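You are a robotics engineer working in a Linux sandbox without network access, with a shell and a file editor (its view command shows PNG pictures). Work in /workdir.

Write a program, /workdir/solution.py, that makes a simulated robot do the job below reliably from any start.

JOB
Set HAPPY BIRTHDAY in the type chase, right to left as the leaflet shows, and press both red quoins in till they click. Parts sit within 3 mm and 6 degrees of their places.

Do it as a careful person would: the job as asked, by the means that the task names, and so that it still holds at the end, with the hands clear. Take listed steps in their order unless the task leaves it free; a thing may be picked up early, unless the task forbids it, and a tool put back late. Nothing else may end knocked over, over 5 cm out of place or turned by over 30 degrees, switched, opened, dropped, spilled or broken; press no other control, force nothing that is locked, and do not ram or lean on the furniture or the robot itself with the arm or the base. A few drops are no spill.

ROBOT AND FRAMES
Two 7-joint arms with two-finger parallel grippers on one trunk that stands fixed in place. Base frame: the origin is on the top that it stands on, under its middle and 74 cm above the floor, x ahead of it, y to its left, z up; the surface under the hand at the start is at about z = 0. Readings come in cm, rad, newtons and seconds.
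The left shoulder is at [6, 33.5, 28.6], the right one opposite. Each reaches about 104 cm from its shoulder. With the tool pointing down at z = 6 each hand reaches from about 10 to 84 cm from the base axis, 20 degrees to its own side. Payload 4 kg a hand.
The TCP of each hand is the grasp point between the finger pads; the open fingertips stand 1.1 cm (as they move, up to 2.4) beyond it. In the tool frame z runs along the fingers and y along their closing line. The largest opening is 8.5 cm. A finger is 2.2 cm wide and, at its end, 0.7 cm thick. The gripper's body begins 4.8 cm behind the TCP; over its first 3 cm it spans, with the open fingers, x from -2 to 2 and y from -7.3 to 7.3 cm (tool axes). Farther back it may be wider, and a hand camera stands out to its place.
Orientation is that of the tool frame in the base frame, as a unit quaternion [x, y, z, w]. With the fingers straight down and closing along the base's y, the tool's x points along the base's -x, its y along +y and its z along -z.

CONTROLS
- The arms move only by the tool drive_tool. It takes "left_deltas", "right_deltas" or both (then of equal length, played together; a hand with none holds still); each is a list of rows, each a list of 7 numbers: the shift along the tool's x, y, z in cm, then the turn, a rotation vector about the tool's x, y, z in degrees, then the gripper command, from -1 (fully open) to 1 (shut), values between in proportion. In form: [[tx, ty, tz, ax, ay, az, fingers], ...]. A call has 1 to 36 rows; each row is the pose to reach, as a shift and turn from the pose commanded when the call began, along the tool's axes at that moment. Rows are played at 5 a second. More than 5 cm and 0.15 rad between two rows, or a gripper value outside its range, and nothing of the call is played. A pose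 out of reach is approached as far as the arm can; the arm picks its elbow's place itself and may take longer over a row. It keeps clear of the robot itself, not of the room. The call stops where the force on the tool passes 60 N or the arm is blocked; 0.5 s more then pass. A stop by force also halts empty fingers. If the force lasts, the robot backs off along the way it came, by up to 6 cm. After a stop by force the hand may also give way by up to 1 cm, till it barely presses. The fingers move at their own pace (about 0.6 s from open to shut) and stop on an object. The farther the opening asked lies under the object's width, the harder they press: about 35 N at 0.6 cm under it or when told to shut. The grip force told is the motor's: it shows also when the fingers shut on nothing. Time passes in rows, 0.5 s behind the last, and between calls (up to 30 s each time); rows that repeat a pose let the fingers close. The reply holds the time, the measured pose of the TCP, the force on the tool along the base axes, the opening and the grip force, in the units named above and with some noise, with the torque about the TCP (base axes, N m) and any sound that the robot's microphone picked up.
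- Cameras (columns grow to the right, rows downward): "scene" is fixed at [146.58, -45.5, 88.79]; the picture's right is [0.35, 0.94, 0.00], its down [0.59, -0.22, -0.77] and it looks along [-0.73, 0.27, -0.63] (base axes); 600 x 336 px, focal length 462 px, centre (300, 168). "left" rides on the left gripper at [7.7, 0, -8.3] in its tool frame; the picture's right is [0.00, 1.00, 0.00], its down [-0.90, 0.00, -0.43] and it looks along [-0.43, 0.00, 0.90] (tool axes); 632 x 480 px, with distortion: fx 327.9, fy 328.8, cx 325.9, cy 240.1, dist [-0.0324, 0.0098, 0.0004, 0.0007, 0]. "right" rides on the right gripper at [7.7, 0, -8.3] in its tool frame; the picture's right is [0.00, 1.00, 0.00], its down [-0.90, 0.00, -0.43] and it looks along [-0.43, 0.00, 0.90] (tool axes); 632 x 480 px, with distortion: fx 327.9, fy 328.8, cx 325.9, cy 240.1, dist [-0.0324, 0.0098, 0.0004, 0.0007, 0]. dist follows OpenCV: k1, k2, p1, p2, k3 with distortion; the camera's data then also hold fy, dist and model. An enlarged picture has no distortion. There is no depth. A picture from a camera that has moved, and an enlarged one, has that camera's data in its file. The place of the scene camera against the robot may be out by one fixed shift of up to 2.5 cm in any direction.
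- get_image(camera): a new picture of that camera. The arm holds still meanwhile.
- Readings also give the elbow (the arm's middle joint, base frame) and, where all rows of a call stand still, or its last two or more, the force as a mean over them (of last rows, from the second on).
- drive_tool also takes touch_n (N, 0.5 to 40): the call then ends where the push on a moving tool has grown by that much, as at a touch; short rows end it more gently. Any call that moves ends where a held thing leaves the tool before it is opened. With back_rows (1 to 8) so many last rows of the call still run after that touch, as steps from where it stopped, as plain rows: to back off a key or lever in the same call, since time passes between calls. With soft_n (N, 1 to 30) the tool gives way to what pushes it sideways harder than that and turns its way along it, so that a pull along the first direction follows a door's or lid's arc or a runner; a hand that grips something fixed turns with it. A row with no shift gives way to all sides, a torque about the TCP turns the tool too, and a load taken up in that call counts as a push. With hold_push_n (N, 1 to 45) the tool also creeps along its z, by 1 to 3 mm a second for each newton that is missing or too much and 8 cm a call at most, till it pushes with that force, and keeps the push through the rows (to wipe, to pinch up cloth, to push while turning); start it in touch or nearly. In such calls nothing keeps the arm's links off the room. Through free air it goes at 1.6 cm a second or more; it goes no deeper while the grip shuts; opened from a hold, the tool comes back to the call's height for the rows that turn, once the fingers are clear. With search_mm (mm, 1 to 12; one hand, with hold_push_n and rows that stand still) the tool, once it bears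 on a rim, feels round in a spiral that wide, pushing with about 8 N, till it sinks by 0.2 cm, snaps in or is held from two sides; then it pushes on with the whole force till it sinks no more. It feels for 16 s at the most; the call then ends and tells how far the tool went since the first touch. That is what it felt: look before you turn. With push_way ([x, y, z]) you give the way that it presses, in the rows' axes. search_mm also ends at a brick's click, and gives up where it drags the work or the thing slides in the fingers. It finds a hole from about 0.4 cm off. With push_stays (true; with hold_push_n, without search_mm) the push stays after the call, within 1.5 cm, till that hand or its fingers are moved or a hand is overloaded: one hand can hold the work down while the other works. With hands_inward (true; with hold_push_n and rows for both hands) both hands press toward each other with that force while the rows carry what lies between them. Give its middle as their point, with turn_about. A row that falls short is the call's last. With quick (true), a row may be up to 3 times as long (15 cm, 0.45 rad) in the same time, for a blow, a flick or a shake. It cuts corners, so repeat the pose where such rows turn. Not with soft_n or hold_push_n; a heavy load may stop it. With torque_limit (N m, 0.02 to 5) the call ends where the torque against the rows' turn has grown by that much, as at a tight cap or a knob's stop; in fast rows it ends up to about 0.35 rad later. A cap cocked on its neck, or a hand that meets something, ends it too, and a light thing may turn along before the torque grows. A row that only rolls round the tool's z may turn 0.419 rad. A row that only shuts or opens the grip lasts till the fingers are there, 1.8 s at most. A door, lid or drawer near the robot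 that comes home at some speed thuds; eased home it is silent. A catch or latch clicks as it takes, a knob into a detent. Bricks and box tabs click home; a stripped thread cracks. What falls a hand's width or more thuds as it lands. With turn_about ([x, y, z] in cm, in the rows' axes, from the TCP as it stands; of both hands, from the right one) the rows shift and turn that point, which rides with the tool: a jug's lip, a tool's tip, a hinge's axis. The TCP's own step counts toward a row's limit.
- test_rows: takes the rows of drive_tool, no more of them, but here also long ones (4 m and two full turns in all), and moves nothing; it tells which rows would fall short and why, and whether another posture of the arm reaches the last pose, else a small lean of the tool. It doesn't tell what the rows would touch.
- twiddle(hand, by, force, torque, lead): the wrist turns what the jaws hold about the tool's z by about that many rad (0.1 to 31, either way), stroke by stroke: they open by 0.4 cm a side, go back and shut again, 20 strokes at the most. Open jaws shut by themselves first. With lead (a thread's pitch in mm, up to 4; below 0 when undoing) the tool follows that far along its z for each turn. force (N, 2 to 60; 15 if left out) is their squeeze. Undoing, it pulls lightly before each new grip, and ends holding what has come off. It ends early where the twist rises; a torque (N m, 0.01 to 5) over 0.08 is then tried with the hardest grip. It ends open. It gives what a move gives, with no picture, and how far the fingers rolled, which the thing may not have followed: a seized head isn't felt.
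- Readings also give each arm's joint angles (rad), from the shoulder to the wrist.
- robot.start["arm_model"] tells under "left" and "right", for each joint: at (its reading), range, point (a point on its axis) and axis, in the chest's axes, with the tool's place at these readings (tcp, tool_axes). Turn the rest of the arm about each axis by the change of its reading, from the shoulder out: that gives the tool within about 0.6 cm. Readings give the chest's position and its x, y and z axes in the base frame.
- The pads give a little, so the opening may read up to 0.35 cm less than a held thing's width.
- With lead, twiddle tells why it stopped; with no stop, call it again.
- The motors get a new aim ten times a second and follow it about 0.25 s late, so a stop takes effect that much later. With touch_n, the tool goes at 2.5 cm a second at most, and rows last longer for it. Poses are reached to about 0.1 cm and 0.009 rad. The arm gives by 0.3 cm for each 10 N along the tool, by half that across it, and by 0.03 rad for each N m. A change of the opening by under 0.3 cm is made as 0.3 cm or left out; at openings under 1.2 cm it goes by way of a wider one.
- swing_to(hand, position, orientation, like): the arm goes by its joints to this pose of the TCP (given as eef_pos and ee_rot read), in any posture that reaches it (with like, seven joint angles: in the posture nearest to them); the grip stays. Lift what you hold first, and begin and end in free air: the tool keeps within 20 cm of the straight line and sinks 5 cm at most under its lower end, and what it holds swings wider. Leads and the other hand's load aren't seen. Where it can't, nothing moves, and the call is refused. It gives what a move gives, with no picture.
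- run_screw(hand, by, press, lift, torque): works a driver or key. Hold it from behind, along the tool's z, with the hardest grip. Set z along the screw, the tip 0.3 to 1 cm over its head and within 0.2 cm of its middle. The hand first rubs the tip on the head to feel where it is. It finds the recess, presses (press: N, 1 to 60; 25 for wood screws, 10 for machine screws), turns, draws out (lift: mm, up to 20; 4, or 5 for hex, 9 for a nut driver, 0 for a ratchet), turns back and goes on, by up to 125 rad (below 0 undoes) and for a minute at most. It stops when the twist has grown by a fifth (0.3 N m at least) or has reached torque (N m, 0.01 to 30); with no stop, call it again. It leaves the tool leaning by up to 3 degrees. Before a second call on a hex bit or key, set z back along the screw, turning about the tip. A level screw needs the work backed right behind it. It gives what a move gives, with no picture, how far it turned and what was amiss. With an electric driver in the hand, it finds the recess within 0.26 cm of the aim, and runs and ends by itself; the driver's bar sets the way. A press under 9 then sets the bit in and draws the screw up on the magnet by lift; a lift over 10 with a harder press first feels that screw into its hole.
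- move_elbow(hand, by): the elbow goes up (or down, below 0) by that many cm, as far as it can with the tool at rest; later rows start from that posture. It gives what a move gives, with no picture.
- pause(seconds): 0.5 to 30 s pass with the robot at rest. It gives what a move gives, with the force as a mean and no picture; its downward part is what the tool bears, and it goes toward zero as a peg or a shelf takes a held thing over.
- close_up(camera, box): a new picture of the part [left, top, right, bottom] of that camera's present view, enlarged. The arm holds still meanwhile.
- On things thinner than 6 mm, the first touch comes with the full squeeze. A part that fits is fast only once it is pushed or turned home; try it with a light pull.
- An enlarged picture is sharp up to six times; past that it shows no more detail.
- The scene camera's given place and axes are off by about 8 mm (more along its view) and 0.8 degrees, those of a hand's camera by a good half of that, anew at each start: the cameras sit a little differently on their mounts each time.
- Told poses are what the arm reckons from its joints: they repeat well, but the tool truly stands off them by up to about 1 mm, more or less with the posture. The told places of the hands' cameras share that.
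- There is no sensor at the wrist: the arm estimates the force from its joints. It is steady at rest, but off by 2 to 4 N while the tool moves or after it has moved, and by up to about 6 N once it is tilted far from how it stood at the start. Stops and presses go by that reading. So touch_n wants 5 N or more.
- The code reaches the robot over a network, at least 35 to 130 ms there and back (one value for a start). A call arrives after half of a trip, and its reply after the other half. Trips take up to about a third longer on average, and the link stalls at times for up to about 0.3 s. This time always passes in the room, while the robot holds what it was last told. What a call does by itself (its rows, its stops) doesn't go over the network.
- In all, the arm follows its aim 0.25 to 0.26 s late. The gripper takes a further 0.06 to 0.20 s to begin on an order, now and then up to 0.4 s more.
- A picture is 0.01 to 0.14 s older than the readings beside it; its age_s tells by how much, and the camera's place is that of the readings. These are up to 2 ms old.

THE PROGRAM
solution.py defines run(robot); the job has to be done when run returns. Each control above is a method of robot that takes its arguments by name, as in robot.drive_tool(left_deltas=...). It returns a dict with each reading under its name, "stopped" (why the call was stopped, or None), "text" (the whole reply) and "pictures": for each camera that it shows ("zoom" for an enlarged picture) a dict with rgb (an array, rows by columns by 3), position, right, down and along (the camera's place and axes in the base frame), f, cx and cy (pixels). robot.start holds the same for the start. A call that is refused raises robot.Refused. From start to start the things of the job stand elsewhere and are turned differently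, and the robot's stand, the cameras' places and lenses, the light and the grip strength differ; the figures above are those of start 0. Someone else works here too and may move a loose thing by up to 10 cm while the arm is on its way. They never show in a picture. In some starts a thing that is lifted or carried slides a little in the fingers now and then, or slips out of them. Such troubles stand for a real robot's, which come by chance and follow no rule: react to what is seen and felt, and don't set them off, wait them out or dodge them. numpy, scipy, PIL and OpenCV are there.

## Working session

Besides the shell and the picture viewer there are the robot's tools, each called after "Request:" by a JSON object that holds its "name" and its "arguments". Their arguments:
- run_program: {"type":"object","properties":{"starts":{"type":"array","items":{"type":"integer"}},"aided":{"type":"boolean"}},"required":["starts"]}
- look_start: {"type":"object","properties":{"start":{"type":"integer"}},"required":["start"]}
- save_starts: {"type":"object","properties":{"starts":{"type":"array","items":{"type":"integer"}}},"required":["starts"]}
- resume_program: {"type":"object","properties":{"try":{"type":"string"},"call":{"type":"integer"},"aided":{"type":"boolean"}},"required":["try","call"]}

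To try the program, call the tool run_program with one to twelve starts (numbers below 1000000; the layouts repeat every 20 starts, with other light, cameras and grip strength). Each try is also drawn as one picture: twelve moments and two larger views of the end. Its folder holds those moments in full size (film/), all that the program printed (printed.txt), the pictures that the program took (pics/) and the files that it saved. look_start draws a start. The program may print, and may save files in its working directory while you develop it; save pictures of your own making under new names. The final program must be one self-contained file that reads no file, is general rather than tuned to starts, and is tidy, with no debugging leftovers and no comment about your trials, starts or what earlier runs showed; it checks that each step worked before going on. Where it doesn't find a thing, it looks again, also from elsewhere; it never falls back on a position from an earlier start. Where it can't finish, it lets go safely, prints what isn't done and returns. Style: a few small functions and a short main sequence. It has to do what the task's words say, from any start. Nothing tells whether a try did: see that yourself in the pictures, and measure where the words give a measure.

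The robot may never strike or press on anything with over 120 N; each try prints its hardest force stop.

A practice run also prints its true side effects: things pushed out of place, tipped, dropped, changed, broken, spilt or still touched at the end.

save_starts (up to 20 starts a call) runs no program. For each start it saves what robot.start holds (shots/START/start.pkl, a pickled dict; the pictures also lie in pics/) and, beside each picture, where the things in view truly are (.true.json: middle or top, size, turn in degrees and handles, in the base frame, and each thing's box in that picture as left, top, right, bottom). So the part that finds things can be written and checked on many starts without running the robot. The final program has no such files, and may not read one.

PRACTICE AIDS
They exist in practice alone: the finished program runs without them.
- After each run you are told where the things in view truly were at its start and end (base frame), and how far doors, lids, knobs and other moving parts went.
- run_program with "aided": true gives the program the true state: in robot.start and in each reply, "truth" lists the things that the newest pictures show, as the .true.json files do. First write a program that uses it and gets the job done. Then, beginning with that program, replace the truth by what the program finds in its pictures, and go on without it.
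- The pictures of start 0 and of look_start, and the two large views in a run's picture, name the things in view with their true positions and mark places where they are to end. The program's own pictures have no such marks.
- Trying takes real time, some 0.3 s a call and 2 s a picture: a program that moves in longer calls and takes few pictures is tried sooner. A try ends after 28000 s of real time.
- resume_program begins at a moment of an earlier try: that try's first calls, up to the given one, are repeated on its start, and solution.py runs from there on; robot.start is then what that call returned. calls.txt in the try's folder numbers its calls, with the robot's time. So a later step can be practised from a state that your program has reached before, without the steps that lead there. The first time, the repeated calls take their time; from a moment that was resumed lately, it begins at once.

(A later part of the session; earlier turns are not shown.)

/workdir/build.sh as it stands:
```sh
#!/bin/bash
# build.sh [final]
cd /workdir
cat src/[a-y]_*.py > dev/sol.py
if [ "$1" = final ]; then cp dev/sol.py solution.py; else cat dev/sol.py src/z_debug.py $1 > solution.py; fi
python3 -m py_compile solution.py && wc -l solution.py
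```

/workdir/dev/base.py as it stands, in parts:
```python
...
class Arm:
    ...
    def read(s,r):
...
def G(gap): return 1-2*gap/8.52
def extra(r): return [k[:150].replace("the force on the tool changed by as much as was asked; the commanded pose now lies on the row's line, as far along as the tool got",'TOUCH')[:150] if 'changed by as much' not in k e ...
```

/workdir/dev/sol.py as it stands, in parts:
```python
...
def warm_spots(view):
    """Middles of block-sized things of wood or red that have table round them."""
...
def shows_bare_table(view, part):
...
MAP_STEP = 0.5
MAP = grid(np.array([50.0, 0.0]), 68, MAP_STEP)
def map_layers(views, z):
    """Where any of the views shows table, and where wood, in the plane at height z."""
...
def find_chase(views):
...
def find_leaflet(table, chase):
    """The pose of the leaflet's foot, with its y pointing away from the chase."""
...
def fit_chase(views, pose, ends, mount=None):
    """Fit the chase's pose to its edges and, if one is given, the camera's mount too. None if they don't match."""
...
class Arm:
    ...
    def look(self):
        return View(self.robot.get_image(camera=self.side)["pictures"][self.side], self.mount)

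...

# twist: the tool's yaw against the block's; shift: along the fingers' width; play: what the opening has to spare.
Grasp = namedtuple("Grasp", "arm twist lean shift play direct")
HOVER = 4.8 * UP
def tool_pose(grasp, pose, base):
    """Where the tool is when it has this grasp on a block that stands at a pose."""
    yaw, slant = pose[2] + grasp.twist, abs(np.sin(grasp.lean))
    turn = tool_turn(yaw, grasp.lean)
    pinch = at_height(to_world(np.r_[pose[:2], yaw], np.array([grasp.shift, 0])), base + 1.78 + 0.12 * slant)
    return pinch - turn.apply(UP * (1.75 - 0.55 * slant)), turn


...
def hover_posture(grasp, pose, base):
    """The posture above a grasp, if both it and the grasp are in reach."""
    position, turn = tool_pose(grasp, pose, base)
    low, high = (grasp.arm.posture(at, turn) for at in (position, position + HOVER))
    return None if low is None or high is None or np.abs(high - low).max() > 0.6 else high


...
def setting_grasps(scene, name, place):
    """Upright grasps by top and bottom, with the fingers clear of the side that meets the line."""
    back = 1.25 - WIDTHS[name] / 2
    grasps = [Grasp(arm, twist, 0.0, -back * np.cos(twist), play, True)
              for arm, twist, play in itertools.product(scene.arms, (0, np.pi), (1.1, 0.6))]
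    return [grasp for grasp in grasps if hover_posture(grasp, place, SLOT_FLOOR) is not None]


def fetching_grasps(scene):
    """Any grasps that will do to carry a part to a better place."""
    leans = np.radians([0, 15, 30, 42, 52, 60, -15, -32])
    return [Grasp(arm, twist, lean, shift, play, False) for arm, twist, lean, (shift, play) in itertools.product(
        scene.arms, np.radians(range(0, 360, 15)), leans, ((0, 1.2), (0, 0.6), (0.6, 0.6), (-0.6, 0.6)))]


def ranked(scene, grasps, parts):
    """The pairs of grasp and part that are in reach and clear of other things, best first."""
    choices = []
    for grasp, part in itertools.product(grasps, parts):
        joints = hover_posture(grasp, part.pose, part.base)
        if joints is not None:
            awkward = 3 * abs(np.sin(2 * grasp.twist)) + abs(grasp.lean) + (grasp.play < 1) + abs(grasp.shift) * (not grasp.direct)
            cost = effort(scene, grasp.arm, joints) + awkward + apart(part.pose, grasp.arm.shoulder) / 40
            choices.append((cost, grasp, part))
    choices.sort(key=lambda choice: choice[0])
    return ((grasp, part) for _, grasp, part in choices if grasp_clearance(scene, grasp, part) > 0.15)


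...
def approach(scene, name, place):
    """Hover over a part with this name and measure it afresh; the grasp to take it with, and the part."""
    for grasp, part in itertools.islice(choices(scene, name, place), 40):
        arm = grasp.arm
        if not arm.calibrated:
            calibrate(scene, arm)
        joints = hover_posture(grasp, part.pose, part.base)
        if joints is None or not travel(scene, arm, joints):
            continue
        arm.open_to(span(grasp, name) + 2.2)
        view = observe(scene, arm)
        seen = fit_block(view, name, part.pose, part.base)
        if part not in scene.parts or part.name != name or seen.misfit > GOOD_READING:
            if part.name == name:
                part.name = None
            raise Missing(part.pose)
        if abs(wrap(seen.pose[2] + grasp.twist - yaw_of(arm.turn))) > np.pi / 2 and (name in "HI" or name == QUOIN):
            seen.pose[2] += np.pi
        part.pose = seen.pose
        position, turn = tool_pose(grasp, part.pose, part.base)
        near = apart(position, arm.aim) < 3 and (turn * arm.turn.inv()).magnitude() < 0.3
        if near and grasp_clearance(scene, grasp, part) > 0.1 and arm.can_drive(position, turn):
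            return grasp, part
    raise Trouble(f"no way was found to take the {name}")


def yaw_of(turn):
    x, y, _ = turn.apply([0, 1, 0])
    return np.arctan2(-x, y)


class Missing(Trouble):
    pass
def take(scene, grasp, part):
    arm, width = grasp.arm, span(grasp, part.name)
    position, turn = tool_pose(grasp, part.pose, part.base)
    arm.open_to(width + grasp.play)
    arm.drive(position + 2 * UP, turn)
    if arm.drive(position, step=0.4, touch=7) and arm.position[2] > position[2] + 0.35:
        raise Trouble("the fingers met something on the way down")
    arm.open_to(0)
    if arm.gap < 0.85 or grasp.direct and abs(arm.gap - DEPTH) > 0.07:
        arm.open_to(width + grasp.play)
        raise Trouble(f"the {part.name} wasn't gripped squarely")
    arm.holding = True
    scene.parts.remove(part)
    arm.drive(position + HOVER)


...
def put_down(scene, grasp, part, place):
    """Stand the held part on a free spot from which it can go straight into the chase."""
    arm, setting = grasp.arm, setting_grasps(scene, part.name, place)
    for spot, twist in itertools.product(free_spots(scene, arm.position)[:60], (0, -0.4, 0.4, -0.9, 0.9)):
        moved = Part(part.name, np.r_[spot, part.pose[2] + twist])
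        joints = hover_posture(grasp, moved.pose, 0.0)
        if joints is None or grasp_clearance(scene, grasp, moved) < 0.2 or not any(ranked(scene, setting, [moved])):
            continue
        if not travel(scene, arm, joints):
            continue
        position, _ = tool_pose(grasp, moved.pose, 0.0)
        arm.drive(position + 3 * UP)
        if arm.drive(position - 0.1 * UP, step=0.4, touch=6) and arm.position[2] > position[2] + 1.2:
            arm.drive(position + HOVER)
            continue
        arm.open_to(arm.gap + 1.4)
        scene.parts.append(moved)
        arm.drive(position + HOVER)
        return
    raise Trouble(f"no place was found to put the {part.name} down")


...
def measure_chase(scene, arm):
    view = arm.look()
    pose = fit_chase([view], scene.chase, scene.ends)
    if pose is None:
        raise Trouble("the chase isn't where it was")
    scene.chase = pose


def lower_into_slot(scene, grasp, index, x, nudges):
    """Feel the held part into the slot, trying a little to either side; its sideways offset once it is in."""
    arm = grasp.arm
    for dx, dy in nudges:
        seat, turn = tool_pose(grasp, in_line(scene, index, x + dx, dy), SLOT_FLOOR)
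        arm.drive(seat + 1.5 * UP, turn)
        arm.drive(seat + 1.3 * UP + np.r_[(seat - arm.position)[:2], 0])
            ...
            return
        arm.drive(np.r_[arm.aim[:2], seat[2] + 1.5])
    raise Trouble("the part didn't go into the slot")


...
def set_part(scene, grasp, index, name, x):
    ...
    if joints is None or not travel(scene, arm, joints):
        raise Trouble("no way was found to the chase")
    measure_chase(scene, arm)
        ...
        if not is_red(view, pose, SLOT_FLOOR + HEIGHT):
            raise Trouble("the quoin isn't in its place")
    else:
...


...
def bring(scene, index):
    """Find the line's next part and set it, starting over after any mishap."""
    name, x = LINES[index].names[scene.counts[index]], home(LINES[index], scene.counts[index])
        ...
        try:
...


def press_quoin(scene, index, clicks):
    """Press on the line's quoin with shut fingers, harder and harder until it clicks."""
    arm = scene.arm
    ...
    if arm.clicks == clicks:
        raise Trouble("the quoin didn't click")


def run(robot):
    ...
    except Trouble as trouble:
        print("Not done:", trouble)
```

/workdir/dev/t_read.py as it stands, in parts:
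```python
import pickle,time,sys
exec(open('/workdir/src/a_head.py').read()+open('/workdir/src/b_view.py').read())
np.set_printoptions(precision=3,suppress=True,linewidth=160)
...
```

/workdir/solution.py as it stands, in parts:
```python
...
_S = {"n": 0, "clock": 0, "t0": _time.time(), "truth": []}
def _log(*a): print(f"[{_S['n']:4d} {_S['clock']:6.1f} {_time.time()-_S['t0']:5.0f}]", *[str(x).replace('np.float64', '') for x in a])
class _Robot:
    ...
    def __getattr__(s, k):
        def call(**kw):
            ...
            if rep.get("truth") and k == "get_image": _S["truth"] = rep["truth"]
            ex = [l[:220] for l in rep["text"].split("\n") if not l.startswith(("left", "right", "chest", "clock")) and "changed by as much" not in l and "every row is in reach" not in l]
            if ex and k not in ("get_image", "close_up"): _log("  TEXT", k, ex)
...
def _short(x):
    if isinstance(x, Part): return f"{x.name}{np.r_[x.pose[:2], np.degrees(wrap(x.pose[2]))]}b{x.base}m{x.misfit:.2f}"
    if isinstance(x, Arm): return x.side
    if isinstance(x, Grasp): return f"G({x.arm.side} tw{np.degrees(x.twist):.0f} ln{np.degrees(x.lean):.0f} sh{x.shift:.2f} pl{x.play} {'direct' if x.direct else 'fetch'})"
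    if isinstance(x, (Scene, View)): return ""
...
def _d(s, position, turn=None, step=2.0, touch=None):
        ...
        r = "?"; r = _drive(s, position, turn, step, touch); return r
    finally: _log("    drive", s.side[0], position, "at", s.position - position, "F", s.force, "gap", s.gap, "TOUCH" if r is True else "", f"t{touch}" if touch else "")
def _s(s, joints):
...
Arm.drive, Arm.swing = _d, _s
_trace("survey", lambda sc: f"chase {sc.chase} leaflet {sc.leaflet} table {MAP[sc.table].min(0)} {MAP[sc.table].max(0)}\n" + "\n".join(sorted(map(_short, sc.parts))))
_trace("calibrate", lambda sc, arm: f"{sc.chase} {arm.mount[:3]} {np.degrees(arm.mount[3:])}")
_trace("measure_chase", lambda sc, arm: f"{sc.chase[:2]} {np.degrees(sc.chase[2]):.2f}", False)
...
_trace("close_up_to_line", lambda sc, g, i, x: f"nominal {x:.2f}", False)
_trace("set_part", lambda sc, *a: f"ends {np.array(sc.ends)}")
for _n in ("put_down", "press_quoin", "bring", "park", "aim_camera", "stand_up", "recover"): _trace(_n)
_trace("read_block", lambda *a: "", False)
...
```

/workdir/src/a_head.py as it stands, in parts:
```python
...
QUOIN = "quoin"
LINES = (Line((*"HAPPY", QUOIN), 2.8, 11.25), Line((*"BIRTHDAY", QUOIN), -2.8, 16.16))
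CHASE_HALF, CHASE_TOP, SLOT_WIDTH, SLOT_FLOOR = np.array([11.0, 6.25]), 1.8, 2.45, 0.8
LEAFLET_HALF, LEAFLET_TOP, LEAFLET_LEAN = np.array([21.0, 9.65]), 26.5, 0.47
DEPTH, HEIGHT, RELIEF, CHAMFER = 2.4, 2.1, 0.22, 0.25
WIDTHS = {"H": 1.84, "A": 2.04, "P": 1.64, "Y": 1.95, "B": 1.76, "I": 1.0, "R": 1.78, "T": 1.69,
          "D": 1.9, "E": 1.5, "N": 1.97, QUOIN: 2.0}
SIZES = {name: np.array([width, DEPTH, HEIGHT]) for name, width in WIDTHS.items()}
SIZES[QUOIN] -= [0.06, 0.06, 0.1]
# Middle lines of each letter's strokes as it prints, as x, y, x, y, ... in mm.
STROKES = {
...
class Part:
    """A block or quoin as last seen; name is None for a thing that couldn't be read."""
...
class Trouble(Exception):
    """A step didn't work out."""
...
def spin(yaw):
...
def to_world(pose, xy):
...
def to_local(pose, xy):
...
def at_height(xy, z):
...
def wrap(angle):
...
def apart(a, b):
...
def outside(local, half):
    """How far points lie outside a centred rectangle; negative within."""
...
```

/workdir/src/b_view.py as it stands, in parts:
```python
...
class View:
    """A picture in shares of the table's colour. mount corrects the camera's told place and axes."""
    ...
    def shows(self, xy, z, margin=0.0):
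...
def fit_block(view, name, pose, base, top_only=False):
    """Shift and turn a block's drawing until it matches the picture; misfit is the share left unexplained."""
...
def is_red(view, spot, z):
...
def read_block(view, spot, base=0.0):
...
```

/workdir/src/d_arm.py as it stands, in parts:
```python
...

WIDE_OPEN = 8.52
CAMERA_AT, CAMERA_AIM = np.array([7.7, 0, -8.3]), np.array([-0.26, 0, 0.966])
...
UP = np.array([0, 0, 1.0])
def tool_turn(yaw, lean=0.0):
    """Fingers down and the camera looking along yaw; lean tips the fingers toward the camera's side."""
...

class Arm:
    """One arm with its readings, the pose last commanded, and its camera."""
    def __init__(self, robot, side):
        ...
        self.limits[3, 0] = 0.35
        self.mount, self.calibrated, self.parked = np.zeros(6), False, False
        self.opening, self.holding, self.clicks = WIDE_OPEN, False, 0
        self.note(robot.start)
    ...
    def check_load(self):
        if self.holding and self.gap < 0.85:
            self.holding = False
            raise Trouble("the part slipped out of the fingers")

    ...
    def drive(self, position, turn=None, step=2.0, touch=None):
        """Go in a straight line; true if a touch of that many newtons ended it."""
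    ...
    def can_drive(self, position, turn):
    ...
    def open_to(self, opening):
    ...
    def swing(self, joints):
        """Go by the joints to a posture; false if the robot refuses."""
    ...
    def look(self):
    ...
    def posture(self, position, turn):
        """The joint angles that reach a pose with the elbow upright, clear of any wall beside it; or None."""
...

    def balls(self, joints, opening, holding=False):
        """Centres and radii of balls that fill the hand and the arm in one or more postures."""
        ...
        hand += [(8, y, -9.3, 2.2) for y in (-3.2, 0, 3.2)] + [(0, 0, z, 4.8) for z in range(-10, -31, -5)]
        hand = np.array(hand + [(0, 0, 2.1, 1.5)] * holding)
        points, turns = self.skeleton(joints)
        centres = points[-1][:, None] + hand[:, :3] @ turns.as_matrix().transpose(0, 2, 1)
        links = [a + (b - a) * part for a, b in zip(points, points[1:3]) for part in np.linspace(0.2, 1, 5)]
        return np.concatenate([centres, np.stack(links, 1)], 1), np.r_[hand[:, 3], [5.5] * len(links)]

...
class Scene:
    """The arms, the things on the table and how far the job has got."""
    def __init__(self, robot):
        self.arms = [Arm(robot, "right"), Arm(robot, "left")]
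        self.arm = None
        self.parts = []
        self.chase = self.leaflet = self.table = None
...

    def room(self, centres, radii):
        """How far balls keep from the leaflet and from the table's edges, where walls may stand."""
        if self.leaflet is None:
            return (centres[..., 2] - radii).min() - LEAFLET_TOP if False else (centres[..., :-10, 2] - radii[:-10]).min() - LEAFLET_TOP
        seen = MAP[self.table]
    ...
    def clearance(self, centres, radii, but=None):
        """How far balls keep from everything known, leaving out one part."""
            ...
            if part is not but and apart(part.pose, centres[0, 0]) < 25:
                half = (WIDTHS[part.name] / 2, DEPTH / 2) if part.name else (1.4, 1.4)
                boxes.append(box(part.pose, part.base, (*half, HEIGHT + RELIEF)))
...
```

```bash
cd /workdir && cat > src/e_move.py <<'E'

# ---------------------------------------------------------------- getting about

def raised(joints, by, aside=0.0):
    """The posture with the shoulder pitched back and turned aside."""
    return joints + [aside, -by, 0, 0, 0, by if abs(joints[4]) < 0.3 and joints[5] + by < 1.95 else 0, 0]


def way_is_free(scene, arm, postures):
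    path = np.concatenate([np.linspace(a, b, 16) for a, b in zip(postures, postures[1:])])
    centres, radii = arm.balls(path, arm.gap)
    lowest = (centres[..., 2] - radii).min(1)
    room = min(0.5, scene.room(centres[:1], radii) - 0.1, scene.room(centres[-1:], radii) - 0.1)
    return lowest.min() > min(3.7, lowest[0] - 0.1, lowest[-1] - 0.1) and scene.room(centres, radii) > room


def swing_round(scene, arm, goal):
    """Swing to a posture by the lowest way that is free; false if there is none."""
    start = arm.joints
    ways = [[]] + [[raised((start + goal) / 2, by, aside)] for by in (0.04, 0.1, 0.2) for aside in (0, -0.25, 0.25)]
    ways += [[raised(start, by), raised(goal, by)] for by in (0.12, 0.3, 0.55)]
    for way in ways:
        if way_is_free(scene, arm, [start, *way, goal]):
            if all(arm.swing(joints) for joints in [*way, goal]):
                return True
            if way:
                break
    return False


def park(scene, arm):
    side = np.sign(arm.shoulder[1])
    if not arm.parked and not swing_round(scene, arm, arm.posture(np.array([38, 28 * side, 44]), tool_turn(0.4 * side))):
        raise Trouble(f"the {arm.side} arm found no way out of the work")
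    arm.parked = True


def travel(scene, arm, goal):
    """Make this the working arm and swing it to a posture; false if there is no way."""
    for other in scene.arms:
        if other is not arm:
            park(scene, other)
    scene.arm = arm
    return swing_round(scene, arm, goal)


def effort(scene, arm, joints):
    """What it costs to bring an arm to a posture."""
    return np.abs(joints - arm.joints).max() / 3 + (arm is not scene.arm)


def aim_camera(scene, spot, distance, arms=None, yaws=np.radians(range(0, 360, 30)), leans=(0, 0.45, 0.9, -0.3)):
    """Bring a hand's camera to look at a spot of the table; false if neither gets there."""
    choices = []
    for arm, yaw, lean in itertools.product(arms or scene.arms, yaws, leans):
        turn = tool_turn(yaw, lean)
        joints = arm.posture(at_height(spot[:2], 1.0) - turn.apply(CAMERA_AT + distance * CAMERA_AIM), turn)
        if joints is not None and scene.clearance(*arm.balls(joints, WIDE_OPEN)) > 2:
            choices.append((effort(scene, arm, joints) + abs(lean), arm, joints))
    choices.sort(key=lambda choice: choice[0])
    if not any(travel(scene, arm, joints) for _, arm, joints in choices[:12]):
        return False
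    scene.arm.open_to(WIDE_OPEN)
    return True


# ---------------------------------------------------------------- looking

GOOD_READING = 0.2


def survey(scene):
    """Find the chase, the table and the leaflet with both hands, from above anything that may stand there."""
    views = []
    for arm in scene.arms:
        views.append(View(arm.robot.start["pictures"][arm.side], arm.mount))
        arm.drive(np.r_[arm.aim[:2], max(arm.aim[2], LEAFLET_TOP + 7)])
    for count, (x, y, lean) in enumerate(((33, 20, 0.5), (55, 20, 0.0), (46, 14, 0.25), (46, 28, 0.25))):
        for arm in scene.arms:
            side = np.sign(arm.shoulder[1])
            joints = arm.posture(np.array([x, y * side, LEAFLET_TOP + 7]), tool_turn(0.1 * side, lean))
            if joints is not None and swing_round(scene, arm, joints):
                views.append(arm.look())
        scene.chase = find_chase(views) if count else None
        if scene.chase is not None:
            table = map_layers(views, 0.0)[0]
            pieces, _ = ndimage.label(ndimage.binary_opening(table, iterations=2))
            scene.table = pieces == np.bincount(pieces[pieces > 0]).argmax()
            scene.leaflet = find_leaflet(table, scene.chase)
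            for view in views:
                scene.parts += [Part(None, np.r_[spot, 0]) for spot in loose_spots(scene, view) if not scene.at(spot)]
            return
    raise Trouble("the chase wasn't found")


def calibrate(scene, arm):
    """Find how the camera sits on its mount, from views of the chase from either end."""
    views = []
    for way, ahead in itertools.product(scene.chase[2] + np.array([0, np.pi]), (-5, 4)):
        spot = to_world(np.r_[scene.chase[:2], way], np.array([ahead, 0]))
        if aim_camera(scene, spot, 18, [arm], way + np.array([0, -0.3, 0.3]), (0, 0.3)):
            views.append(arm.look())
    values = fit_chase(views, scene.chase, scene.ends, arm.mount) if len(views) > 2 else None
    if values is None:
        raise Trouble("the chase's edges weren't seen")
    scene.chase, arm.mount = values[:3], values[3:]


def loose_spots(scene, view):
    return [spot for spot in warm_spots(view) if scene.room(at_height(spot, 1.0), 0.0) > 0]


def read_spot(arm, view, spot, close_ups):
    """Read the thing at a spot from an enlarged picture, taking one if none shows it yet."""
    close_up = next((picture for picture in close_ups if picture.shows(spot, HEIGHT / 2, margin=3.5)), None)
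    if close_up is None:
        close_up = arm.close_up(view, spot)
        close_ups.append(close_up)
    part = read_block(close_up, spot)
    return part if part.misfit < GOOD_READING else Part(None, np.r_[spot, 0])


def observe(scene, focus, far=False):
    """Update the list of loose parts, reading those near the focus and, with far, all that have no name yet."""
    view, close_ups, fresh = scene.arm.look(), [], []
    scene.parts = [part for part in scene.parts if not shows_bare_table(view, part)]
    for spot in sorted(loose_spots(scene, view), key=lambda spot: apart(spot, focus)):
        known = scene.at(spot)
        named = next((part for part in known if part.name), None)
        wanted = apart(spot, focus) < 6 or far and not named
        seen = read_spot(scene.arm, view, spot, close_ups) if wanted else Part(None, np.r_[spot, 0])
        if named and named.name == seen.name in SYMMETRIC:
            seen.pose[2] += np.pi * (abs(wrap(seen.pose[2] - named.pose[2])) > np.pi / 2)
        if seen.name or not named:
            scene.parts = [part for part in scene.parts if part not in known]
            fresh.append(seen)
    scene.parts += fresh
    return fresh


def places_to_look(scene, places):
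    """The given places, then those of things that have no name yet, and then the whole table."""
    yield from places
    visited = list(places)
    while unread := [part.pose for part in scene.parts
                     if not part.name and all(apart(part.pose, place) > 3 for place in visited)]:
        visited.append(min(unread, key=lambda pose: apart(pose, scene.arm.position)))
        yield visited[-1]
    yield from sorted(MAP[::40, ::40][scene.table[::40, ::40]], key=lambda spot: apart(spot, scene.chase))


def search(scene, name, places):
    """Look about until a part with this name is known."""
    spots = places_to_look(scene, places)
    while not any(part.name == name for part in scene.parts):
        spot = next(spots, None)
        if spot is None:
            raise Trouble(f"no {name} was found")
        if aim_camera(scene, spot, 28):
            observe(scene, spot, far=True)

E
cat > src/f_job.py <<'E'

# ---------------------------------------------------------------- taking parts

# twist: the tool's yaw against the block's; shift: along the fingers' width; play: what the opening has to spare.
Grasp = namedtuple("Grasp", "arm twist lean shift play direct")
HOVER = 4.8 * UP


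def tool_pose(grasp, pose, base):
    """Where the tool is when it has this grasp on a block that stands at a pose."""
    yaw, slant = pose[2] + grasp.twist, abs(np.sin(grasp.lean))
    turn = tool_turn(yaw, grasp.lean)
    pinch = at_height(to_world(np.r_[pose[:2], yaw], np.array([grasp.shift, 0])), base + 1.8 + 0.1 * slant)
    return pinch - turn.apply(UP * (1.75 - 0.55 * slant)), turn


def span(grasp, name):
    return np.abs([np.sin(grasp.twist), np.cos(grasp.twist)]) @ SIZES[name][:2]


def hover_posture(grasp, pose, base):
    """The posture above a grasp, if both it and the grasp are in reach."""
    position, turn = tool_pose(grasp, pose, base)
    low, high = (grasp.arm.posture(at, turn) for at in (position, position + HOVER))
    return None if low is None or high is None or np.abs(high - low).max() > 0.6 else high


def grasp_clearance(scene, grasp, part):
    joints = grasp.arm.posture(*tool_pose(grasp, part.pose, part.base))
    if joints is None:
        return -1.0
    return scene.clearance(*grasp.arm.balls(joints, span(grasp, part.name) + grasp.play), but=part)


def setting_grasps(scene, name, place):
    """Upright grasps by top and bottom, with the fingers clear of the side that meets the line."""
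    back = 1.25 - WIDTHS[name] / 2
    grasps = [Grasp(arm, twist, 0.0, -back * np.cos(twist), play, True)
              for arm, twist, play in itertools.product(scene.arms, (0, np.pi), (1.1, 0.6))]
    return [grasp for grasp in grasps if hover_posture(grasp, place, SLOT_FLOOR) is not None]


def fetching_grasps(scene):
    """Any grasps that will do to carry a part to a better place."""
    leans = np.radians([0, 15, 30, 42, 52, 60, -15, -32])
    return [Grasp(arm, twist, lean, shift, play, False) for arm, twist, lean, (shift, play) in itertools.product(
        scene.arms, np.radians(range(0, 360, 15)), leans, ((0, 1.2), (0, 0.6), (0.6, 0.6), (-0.6, 0.6)))]


def ranked(scene, grasps, parts):
    """The pairs of grasp and part that are in reach and clear of other things, best first."""
    choices = []
    for grasp, part in itertools.product(grasps, parts):
        joints = hover_posture(grasp, part.pose, part.base)
        if joints is not None:
            awkward = 3 * abs(np.sin(2 * grasp.twist)) + abs(grasp.lean) + (grasp.play < 1)
            awkward += 0 if grasp.direct else abs(grasp.shift)
            cost = effort(scene, grasp.arm, joints) + awkward + apart(part.pose, grasp.arm.shoulder) / 40
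            choices.append((cost, grasp, part))
    choices.sort(key=lambda choice: choice[0])
    return ((grasp, part) for _, grasp, part in choices if grasp_clearance(scene, grasp, part) > 0.15)


def hover_over(scene, name, place, tried):
    """Go above the best grasp on a part with this name; that grasp and the part."""
    parts = [part for part in scene.parts if part.name == name]
    for grasps in (setting_grasps(scene, name, place), fetching_grasps(scene)) if parts else ():
        for grasp, part in itertools.islice(ranked(scene, grasps, parts), 30):
            if tried.count(grasp) < 2 and travel(scene, grasp.arm, hover_posture(grasp, part.pose, part.base)):
                tried.append(grasp)
                grasp.arm.open_to(span(grasp, name) + 2.2)
                return grasp, part
    raise Trouble(f"no way was found to take the {name}")


def can_take(scene, grasp, part):
    arm = grasp.arm
    position, turn = tool_pose(grasp, part.pose, part.base)
    near = apart(position, arm.aim) < 3 and (turn * arm.turn.inv()).magnitude() < 0.3
    return near and grasp_clearance(scene, grasp, part) > 0.1 and arm.can_drive(position, turn)


def approach(scene, name, place):
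    """Hover over a part with this name and measure it afresh; the grasp to take it with, and the part."""
    tried = []
    while len(tried) < 8:
        grasp, expected = hover_over(scene, name, place, tried)
        fresh = observe(scene, expected.pose)
        expected.name = None
        for part in fresh:
            if part.name == name and can_take(scene, grasp, part):
                return grasp, part
    raise Trouble(f"no way was found to take the {name}")


def take(scene, grasp, part):
    arm, width = grasp.arm, span(grasp, part.name)
    position, turn = tool_pose(grasp, part.pose, part.base)
    arm.open_to(width + grasp.play)
    arm.drive(position + 2 * UP, turn)
    if arm.drive(position, step=0.4, touch=7) and arm.position[2] > position[2] + 0.35:
        raise Trouble("the fingers met something on the way down")
    arm.open_to(0)
    if arm.gap < 0.85 or grasp.direct and abs(arm.gap - DEPTH) > 0.07:
        arm.open_to(width + grasp.play)
        raise Trouble(f"the {part.name} wasn't gripped squarely")
    arm.load = grasp, part
    scene.parts.remove(part)
    arm.drive(position + HOVER)


def free_spots(scene, near):
    """Places of the table with room all round, handiest first."""
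    spots = MAP[::4, ::4][ndimage.distance_transform_edt(scene.table)[::4, ::4] * MAP_STEP > 4.5]
    spots = spots[outside(to_local(scene.chase, spots), CHASE_HALF) > 4.5]
    for part in scene.parts:
        spots = spots[apart(spots, part.pose) > 6]
    handy = np.abs(apart(spots, scene.arm.shoulder) - 50) < 17
    return spots[np.argsort(apart(spots, near) + 0.5 * apart(spots, scene.chase) + 100 * ~handy)]


def put_down(scene, place):
    """Stand the held part on a free spot from which it can go straight into the chase."""
    arm = scene.arm
    grasp, part = arm.load
    setting = setting_grasps(scene, part.name, place)
    for spot, twist in itertools.product(free_spots(scene, arm.position)[:60], (0, -0.4, 0.4, -0.9, 0.9)):
        moved = Part(part.name, np.r_[spot, yaw_of(arm.turn) - grasp.twist + twist])
        joints = hover_posture(grasp, moved.pose, 0.0)
        if joints is None or grasp_clearance(scene, grasp, moved) < 0.2 or not any(ranked(scene, setting, [moved])):
            continue
        if not travel(scene, arm, joints):
            continue
        position, _ = tool_pose(grasp, moved.pose, 0.0)
        arm.drive(position + 3 * UP)
        if arm.drive(position - 0.1 * UP, step=0.4, touch=6) and arm.position[2] > position[2] + 1.2:
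            arm.drive(position + HOVER)
            continue
        arm.open_to(arm.gap + 1.4)
        scene.parts.append(moved)
        arm.drive(position + HOVER)
        return
    raise Trouble(f"no place was found to put the {part.name} down")


# ---------------------------------------------------------------- setting parts

SIDEWAYS = (0, 0.08, -0.08, 0.16, -0.16, 0.25, -0.25)
ALL_ROUND = sorted(itertools.product((0, -0.17, 0.17, -0.35, 0.35), (0, 0.12, -0.12)), key=np.linalg.norm)


def in_line(scene, index, x, dy=0.0):
    return np.r_[to_world(scene.chase, np.array([x, LINES[index].y + dy])), scene.chase[2]]


def measure_chase(scene):
    pose = fit_chase([scene.arm.look()], scene.chase, scene.ends)
    if pose is None:
        raise Trouble("the chase isn't where it was")
    scene.chase = pose


def lower_into_slot(scene, grasp, index, x, nudges, above):
    """Feel the held part into the slot from some height above its seat, trying a little aside if it won't go."""
    arm = grasp.arm
    for dx, dy in nudges:
        seat, turn = tool_pose(grasp, in_line(scene, index, x + dx, dy), SLOT_FLOOR)
        arm.drive(seat + (above + 0.2) * UP, turn)
        arm.drive(seat + above * UP + np.r_[(seat - arm.position)[:2], 0])
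        arm.drive(np.r_[arm.aim[:2], seat[2] - 0.5], step=0.25, touch=7)
        if arm.position[2] < seat[2] + 0.65:
            return x + dx
        arm.drive(np.r_[arm.aim[:2], seat[2] + above + 0.2])
    raise Trouble("the part didn't go into the slot")


def set_letter(scene, grasp, index, name):
    """Lower the held letter behind the line and slide it toward the arrow until they meet."""
    arm, x = grasp.arm, scene.ends[index] - WIDTHS[name] / 2
    lower_into_slot(scene, grasp, index, x - 0.7, [(0, dy) for dy in SIDEWAYS], 1.5)
    goal, _ = tool_pose(grasp, in_line(scene, index, x + 0.6), 0.0)
    way = at_height(spin(scene.chase[2])[:, 0], 0.0)
    arm.drive(arm.position + 0.15 * UP)
    arm.drive(arm.aim + way * (way @ (goal - arm.aim)), step=0.1, touch=6)
    return x


def set_quoin(scene, grasp, index):
    """Lower the held quoin into the middle of the gap that the letters leave."""
    return lower_into_slot(scene, grasp, index, (scene.ends[index] - LINES[index].length / 2) / 2, ALL_ROUND, 2.5)


def set_part(scene, index, place):
    arm = scene.arm
    grasp, part = arm.load
    joints = hover_posture(grasp, place, SLOT_FLOOR)
    if joints is None or not travel(scene, arm, joints):
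        raise Trouble("no way was found to the chase")
    measure_chase(scene)
    x = set_quoin(scene, grasp, index) if part.name == QUOIN else set_letter(scene, grasp, index, part.name)
    arm.open_to(DEPTH + 1.0)
    arm.drive(arm.aim + HOVER)
    view, pose = arm.look(), in_line(scene, index, x)
    if part.name == QUOIN:
        if not is_red(view, pose, SLOT_FLOOR + HEIGHT):
            raise Trouble("the quoin isn't in its place")
        scene.ends[index] = -LINES[index].length / 2
    else:
        seen = fit_block(view, part.name, pose, SLOT_FLOOR, top_only=True)
        if seen.misfit > 0.35 or apart(seen.pose, pose) > 0.4:
            raise Trouble(f"the {part.name} isn't in its place")
        scene.ends[index] = to_local(scene.chase, seen.pose[:2])[0] - WIDTHS[part.name] / 2
    scene.counts[index] += 1


def back_off(scene, place):
    """After a mishap, rise to a safe height and put down whatever is still held."""
    arm = scene.arm
    arm.drive(np.r_[arm.aim[:2], max(arm.aim[2], 9.2)])
    if arm.load:
        put_down(scene, place)


def bring(scene, index):
    """Find the line's next part and set it, starting over after any mishap."""
    name, places, mishaps = LINES[index].names[scene.counts[index]], [], []
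    while len(mishaps) < 8:
        place = in_line(scene, index, scene.ends[index] - WIDTHS[name] / 2)
        try:
            if mishaps:
                back_off(scene, place)
            search(scene, name, places)
            for _ in range(4):
                grasp, part = approach(scene, name, place)
                take(scene, grasp, part)
                if grasp.direct:
                    return set_part(scene, index, place)
                put_down(scene, place)
            raise Trouble(f"the {name} couldn't be taken upright")
        except Trouble as trouble:
            mishaps.append(trouble)
            places = [scene.arm.position]
    raise mishaps[-1]


def press_quoin(scene, index):
    """Press on the line's quoin with shut fingers, harder and harder until it clicks."""
    arm = scene.arm
    for aside in (0.55, 0.85):
        if scene.clicks() > index:
            return
        top = at_height(in_line(scene, index, aside - LINES[index].length / 2)[:2], SLOT_FLOOR + HEIGHT + FINGERTIP)
        arm.open_to(0)
        arm.drive(top + UP)
        arm.drive(top - 0.6 * UP, step=0.25, touch=6)
        while scene.clicks() <= index and np.linalg.norm(arm.force) < 50 and arm.aim[2] > top[2] - 4.5:
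            arm.drive(arm.aim - 0.2 * UP)
        arm.drive(top + HOVER)
    if scene.clicks() <= index:
        raise Trouble("the quoin didn't click")


def run(robot):
    scene = Scene(robot)
    try:
        survey(scene)
        for arm in sorted(scene.arms, key=lambda arm: apart(arm.shoulder, scene.leaflet)):
            calibrate(scene, arm)
        for index, line in enumerate(LINES):
            for _ in line.names:
                bring(scene, index)
            press_quoin(scene, index)
        for arm in scene.arms:
            park(scene, arm)
    except Trouble as trouble:
        print("Not done:", trouble)
E
python3 - <<'E'
p='/workdir/src/d_arm.py';s=open(p).read()
s=s.replace('WIDE_OPEN = 8.52','WIDE_OPEN, FINGERTIP, LINK_BALLS = 8.52, 2.4, 10')
s=s.replace('''class Arm:''','''def yaw_of(turn):
    x, y, _ = turn.apply([0, 1, 0])
    return np.arctan2(-x, y)


class Arm:''')
s=s.replace('self.mount, self.calibrated, self.parked = np.zeros(6), False, False','self.mount, self.parked = np.zeros(6), False')
s=s.replace('self.opening, self.holding, self.clicks = WIDE_OPEN, False, 0','self.opening, self.load, self.clicks = WIDE_OPEN, None, 0')
s=s.replace('''        if self.holding and self.gap < 0.85:
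            self.holding = False''','''        if self.load and self.gap < 0.85:
            self.load = None''')
s=s.replace('''        self.holding = False
        if abs''','''        self.load = None
        if abs''')
s=s.replace('def balls(self, joints, opening, holding=False):','def balls(self, joints, opening):').replace('[(0, 0, 2.1, 1.5)] * holding','[(0, 0, 2.1, 1.5)] * bool(self.load)')
s=s.replace('''(centres[..., 2] - radii).min() - LEAFLET_TOP if False else (centres[..., :-10, 2] - radii[:-10]).min() - LEAFLET_TOP''','''(centres[..., 2] - radii)[:, :-LINK_BALLS].min() - LEAFLET_TOP''')
s=s.replace('''        links = [a + (b - a) * part for a, b in zip(points, points[1:3]) for part in np.linspace(0.2, 1, 5)]
        return np.concatenate([centres, np.stack(links, 1)], 1), np.r_[hand[:, 3], [5.5] * len(links)]''','''        links = [a + (b - a) * part for a, b in zip(points, points[1:3]) for part in np.linspace(0.2, 1, LINK_BALLS // 2)]
        return np.concatenate([centres, np.stack(links, 1)], 1), np.r_[hand[:, 3], [5.5] * LINK_BALLS]''')
s=s.replace('''        self.arm = None
''','''        self.arm = self.arms[0]
''')
s=s.replace('''    def room(self''','''    def clicks(self):
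        return sum(arm.clicks for arm in self.arms)

    def at(self, spot):
        """The known parts that may be the thing seen at a spot."""
        return [part for part in self.parts if apart(part.pose, spot) < (1.8 if part.name else 3.0)]

    def room(self''')
s=s.replace('''                half = (WIDTHS[part.name] / 2, DEPTH / 2) if part.name else (1.4, 1.4)''','''                half = SIZES[part.name][:2] / 2 if part.name else (1.4, 1.4)''')
open(p,'w').write(s)
p='/workdir/src/a_head.py';s=open(p).read()
s=s.replace('# Middle lines','SYMMETRIC = ("H", "I", QUOIN)\n# Middle lines')
open(p,'w').write(s)
E
grep -n "holding" src/*.py
```

```text
(no output)
```

```bash
cd /workdir && cat > src/z_debug.py <<'E'


# ======================================================== DEBUG HARNESS (not in the final program)
import time as _time, pickle as _pickle, traceback as _tb
np.set_printoptions(precision=2, suppress=True, linewidth=200)
_S = {"n": 0, "clock": 0, "t0": _time.time(), "truth": [], "f": None, "lowers": 0}
def _log(*a, show=False):
    if _S["f"] is None: _S["f"] = open("log.txt", "w")
    line = f"[{_S['n']:4d} {_S['clock']:6.1f} {_time.time()-_S['t0']:5.0f}] " + " ".join(str(x).replace('np.float64', '') for x in a)
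    _S["f"].write(line + "\n"); _S["f"].flush()
    if show: print(line[:200])
class _Robot:
    def __init__(s, r): s.r = r; s.start = r.start; s.Refused = r.Refused
    def __getattr__(s, k):
        def call(**kw):
            _S["n"] += 1
            try: rep = getattr(s.r, k)(**kw)
            except s.r.Refused as e: _log("  REFUSED", k, kw.get("hand"), np.array(kw.get("position", 0)), str(e)[:200]); raise
            _S["clock"] = rep.get("clock", _S["clock"])
            if rep.get("truth") and k == "get_image": _S["truth"] = rep["truth"]
            ex = [l[:220] for l in rep["text"].split("\n") if not l.startswith(("left", "right", "chest", "clock")) and "changed by as much" not in l and "every row is in reach" not in l]
            if ex and k not in ("get_image", "close_up"): _log("  TEXT", k, ex)
            return rep
        return call
def _short(x):
    if isinstance(x, Part): return f"{x.name}{np.r_[x.pose[:2], np.degrees(wrap(x.pose[2]))]}b{x.base}m{x.misfit:.2f}"
    if isinstance(x, Arm): return x.side
    if isinstance(x, Grasp): return f"G({x.arm.side} tw{np.degrees(x.twist):.0f} ln{np.degrees(x.lean):.0f} sh{x.shift:.2f} pl{x.play} {'direct' if x.direct else 'fetch'})"
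    if isinstance(x, (Scene, View)): return ""
    if isinstance(x, (tuple, list)): return "(" + " ".join(map(_short, x[:20])) + ")"
    if isinstance(x, float): return f"{x:.2f}"
    return str(x)
def _trace(name, after=None, args=True):
    if name not in globals(): return
    f = globals()[name]
    def g(*a, **k):
        if args: _log(">", name, *map(_short, a))
        r = f(*a, **k)
        if after: _log("<", name, _short(r), after(*a))
        return r
    globals()[name] = g
_drive, _swing = Arm.drive, Arm.swing
def _d(s, position, turn=None, step=2.0, touch=None):
    try:
        r = "?"; r = _drive(s, position, turn, step, touch); return r
    finally: _log("    drive", s.side[0], position, "at", s.position - position, "F", s.force, "gap", s.gap, "TOUCH" if r is True else "", f"t{touch}" if touch else "")
def _s(s, joints):
    try: return _swing(s, joints)
    finally: _log("    swing", s.side[0], s.aim, "err", s.position - s.aim, "q", s.joints, "gap", s.gap, "F", s.force)
Arm.drive, Arm.swing = _d, _s
def _things():
    t = _S["truth"]; return t["things"] if isinstance(t, dict) else t
def _near(p, r):
    return [(t["name"].replace("wooden letter ", ""), t["centre"], t["yaw"], t["tilt"]) for t in _things() if apart(t["centre"], p) < r]
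def _held(sc):
    arm = sc.arm
    if not _S["truth"] or not arm.load: return ""
    g, p = arm.load
    t = [t for t in _things() if t["centre"][2] > 4.5 and "leaf" not in t["name"]]
    if not t: return "HELD? none"
    d = np.array(t[0]["centre"]) - arm.position
    d = np.r_[to_local(np.r_[0, 0, yaw_of(arm.turn)], d[:2]) + [g.shift, 0], d[2] + 2.39 + .13 * (p.name == QUOIN)]
    return f"HELD {p.name} off {d} yaw {t[0]['yaw']} tilt {t[0]['tilt']}"
_trace("survey", lambda sc: f"chase {sc.chase} leaflet {sc.leaflet} table {MAP[sc.table].min(0)} {MAP[sc.table].max(0)} " + " ".join(str(p.pose[:2]) for p in sc.parts))
_trace("calibrate", lambda sc, arm: f"{sc.chase} {arm.mount[:3]} {np.degrees(arm.mount[3:])}")
_trace("measure_chase", lambda sc: f"{sc.chase[:2]} {np.degrees(sc.chase[2]):.2f} {_held(sc)}", False)
_trace("approach", lambda *a: "")
_trace("hover_over", lambda *a: "", False)
_trace("lower_into_slot", lambda sc, g, i, x, *a: f"asked {x:.2f}", False)
_trace("set_part", lambda sc, *a: f"ends {np.array(sc.ends)}")
for _n in ("put_down", "press_quoin", "bring", "aim_camera", "stand_up", "back_off", "rescue", "roll_over", "check_line"): _trace(_n)
_trace("read_block", lambda *a: "", False)
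_fit = fit_block
def fit_block(*a, **k):
    r = _fit(*a, **k)
    if k.get("top_only"): _log("  verify", _short(r), r.pose - a[2])
    return r
def _trouble(s, *a):
    Exception.__init__(s, *a)
    sc = _S.get("scene"); _log("TROUBLE", *a, sc.arm.position if sc else "", show=True)
    if sc and _S["truth"] and "slip" in str(a):
        sc.arm.robot.pause(seconds=1.0); sc.arm.robot.get_image(camera="scene"); _log("  TRUTH", [t for t in _near(sc.arm.position, 99) if t[3] > 3 or 2.1 < t[1][2] < 9 or apart(t[1], sc.arm.position) < 5], show=True)
Trouble.__init__ = _trouble
_init = Scene.__init__
def _i(s, robot): _init(s, robot); _S["scene"] = s
Scene.__init__ = _i
_run = run
def run(robot):
    try: _run(_Robot(robot))
    except Exception: _log(_tb.format_exc()); raise
    _log("END", _S["scene"].counts, _S["scene"].clicks(), show=True)
E
./build.sh; cat > dev/lg <<'E'
#!/bin/bash
# lg RUN [all]: filtered log
f=$(ls /workdir/runs/$1*/log.txt /workdir/runs/$1*/*/log.txt 2>/dev/null | head -1)
if [ -n "$2" ]; then cut -c1-220 $f; else grep -v "  drive \|  swing \|read_block" $f | cut -c1-220; fi
E
chmod +x dev/lg
```

```text
1103 solution.py
```

Request:
{"name": "run_program", "arguments": {"starts": [0,4], "aided": true}}

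```text
start 0: the program ran to its end; ended at 216 s after 170 calls; force stops 0; side effects: type quoin0 is still touched; picture: runs/017_start0/film.png
truly, at the start (base frame, cm): wooden letter h block middle [53.6, -17.4, 1.2], turned 104.0 degrees; wooden letter a block middle [60.6, -16.0, 1.2], turned 124.0 degrees; wooden letter p block middle [64.0, 5.0, 1.2], turned 53.0 degrees; wooden letter p block middle [50.2, 5.9, 1.2], turned -25.0 degrees; wooden letter y block middle [77.7, 8.6, 1.2], turned 82.0 degrees; wooden letter b block middle [79.6, -13.1, 1.2], turned -168.0 degrees; wooden letter i block middle [35.6, -16.1, 1.2], turned 114.0 degrees; wooden letter r block middle [92.4, -6.4, 1.2], turned -128.0 degrees; wooden letter t block middle [41.2, -23.3, 1.2], turned -17.0 degrees; wooden letter h block middle [57.0, 10.3, 1.2], turned -163.0 degrees; wooden letter d block middle [17.3, -1.0, 1.2], turned -176.0 degrees; wooden letter a block middle [41.9, -3.1, 1.2], turned -6.0 degrees; wooden letter y block middle [29.2, 8.4, 1.2], turned 34.0 degrees; red quoin middle [71.9, 1.3, 1.0], turned -169.0 degrees; red quoin middle [77.8, -30.4, 1.0], turned -63.0 degrees; type leaflet middle [55.7, 25.5, 13.3], turned 4.0 degrees
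truly, at the end (base frame, cm): wooden letter h block middle [59.7, -3.2, 2.0], turned 0.0 degrees; wooden letter a block middle [60.6, -16.0, 1.2], turned 124.0 degrees; wooden letter p block middle [55.9, -3.2, 2.0], turned 0.0 degrees; wooden letter p block middle [54.3, -3.2, 2.0], turned 0.0 degrees; wooden letter y block middle [77.7, 8.6, 1.2], turned 82.0 degrees; wooden letter b block middle [79.6, -13.1, 1.2], turned -168.0 degrees; wooden letter i block middle [35.6, -16.1, 1.2], turned 114.0 degrees; wooden letter r block middle [92.4, -6.4, 1.2], turned -128.0 degrees; wooden letter t block middle [41.2, -23.3, 1.2], turned -17.0 degrees; wooden letter h block middle [57.0, 10.3, 1.2], turned -163.0 degrees; wooden letter d block middle [17.3, -1.0, 1.2], turned -176.0 degrees; wooden letter a block middle [57.8, -3.2, 2.0], turned 0.0 degrees; wooden letter y block middle [52.4, -3.2, 2.0], turned 0.0 degrees; red quoin middle [71.9, 1.3, 6.8], turned -169.0 degrees; red quoin middle [77.8, -30.4, 1.0], turned -63.0 degrees; wooden letter e block middle [72.3, -11.9, 1.2], turned 2.0 degrees
[ 163  205.2   164] TROUBLE no place was found to put the quoin down [71.62  1.27  8.18]
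[ 164  206.8   166] TROUBLE no place was found to put the quoin down [71.63  1.26  9.18]
[ 165  208.3   168] TROUBLE no place was found to put the quoin down [71.61  1.25  9.2 ]
[ 166  209.8   169] TROUBLE no place was found to put the quoin down [71.61  1.25  9.2 ]
[ 167  211.3   171] TROUBLE no place was found to put the quoin down [71.61  1.25  9.2 ]
[ 168  212.8   173] TROUBLE no place was found to put the quoin down [71.61  1.25  9.2 ]
[ 169  214.3   175] TROUBLE no place was found to put the quoin down [71.61  1.25  9.2 ]
[ 170  215.9   177] TROUBLE no place was found to put the quoin down [71.61  1.25  9.2 ]
Not done: no place was found to put the quoin down
[ 170  215.9   177] END [5, 0] 0

start 4: the program ran to its end; ended at 664 s after 455 calls; force stops 0; side effects: type quoin1 is still touched; picture: runs/017_start4/film.png
truly, at the start (base frame, cm): wooden letter h block middle [43.9, -16.0, 1.2], turned 46.0 degrees; wooden letter a block middle [39.7, -28.2, 1.2], turned 144.0 degrees; wooden letter p block middle [18.7, -14.4, 1.2], turned -128.0 degrees; wooden letter p block middle [34.1, 28.5, 1.2], turned -134.0 degrees; wooden letter y block middle [17.5, -9.7, 1.2], turned -136.0 degrees; wooden letter b block middle [34.7, -29.3, 1.2], turned 78.0 degrees; wooden letter i block middle [16.1, 27.3, 1.2], turned 161.0 degrees; wooden letter r block middle [8.6, -11.5, 1.2], turned -4.0 degrees; wooden letter t block middle [34.7, 11.3, 1.2], turned -41.0 degrees; wooden letter h block middle [20.7, -36.7, 1.2], turned -129.0 degrees; wooden letter d block middle [16.1, 16.3, 1.2], turned 143.0 degrees; wooden letter a block middle [11.0, 5.3, 1.2], turned -7.0 degrees; wooden letter y block middle [22.6, 12.2, 1.2], turned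 27.0 degrees; red quoin middle [14.0, -16.2, 1.0], turned -109.0 degrees; red quoin middle [14.3, -28.9, 1.0], turned -109.0 degrees; type leaflet middle [59.7, -4.0, 13.3], turned -91.0 degrees
truly, at the end (base frame, cm): wooden letter h block middle [31.8, -14.7, 2.0], turned -90.0 degrees; wooden letter a block middle [26.2, -7.0, 2.0], turned -90.0 degrees; wooden letter p block middle [31.8, -10.9, 2.0], turned -90.0 degrees; wooden letter p block middle [31.8, -9.3, 2.0], turned -90.0 degrees; wooden letter y block middle [31.8, -7.4, 2.0], turned -90.0 degrees; wooden letter b block middle [26.2, -17.2, 2.0], turned -90.0 degrees; wooden letter i block middle [26.2, -15.8, 2.0], turned -90.0 degrees; wooden letter r block middle [26.2, -14.4, 2.0], turned -90.0 degrees; wooden letter t block middle [26.2, -12.7, 2.0], turned -90.0 degrees; wooden letter h block middle [26.2, -10.9, 2.0], turned -90.0 degrees; wooden letter d block middle [26.2, -9.0, 2.0], turned -90.0 degrees; wooden letter a block middle [31.8, -12.8, 2.0], turned -90.0 degrees; wooden letter y block middle [26.2, -4.9, 2.0], turned -90.0 degrees; red quoin middle [31.8, -5.4, 1.8], turned 90.0 degrees; red quoin middle [14.4, -29.0, 6.9], turned -109.0 degrees; wooden letter e block middle [23.1, -27.3, 1.2], turned -88.0 degrees
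[ 448  654.8   487] TROUBLE no place was found to put the quoin down [ 14.49 -28.55   8.27]
[ 449  656.3   489] TROUBLE no place was found to put the quoin down [ 14.48 -28.56   9.19]
[ 450  657.6   490] TROUBLE no place was found to put the quoin down [ 14.51 -28.56   9.18]
[ 451  658.9   492] TROUBLE no place was found to put the quoin down [ 14.51 -28.56   9.18]
[ 452  660.2   493] TROUBLE no place was found to put the quoin down [ 14.51 -28.56   9.18]
[ 453  661.5   495] TROUBLE no place was found to put the quoin down [ 14.51 -28.56   9.18]
[ 454  662.8   496] TROUBLE no place was found to put the quoin down [ 14.51 -28.56   9.18]
[ 455  664.1   498] TROUBLE no place was found to put the quoin down [ 14.51 -28.56   9.18]
Not done: no place was found to put the quoin down
[ 455  664.1   498] END [6, 8] 1
```

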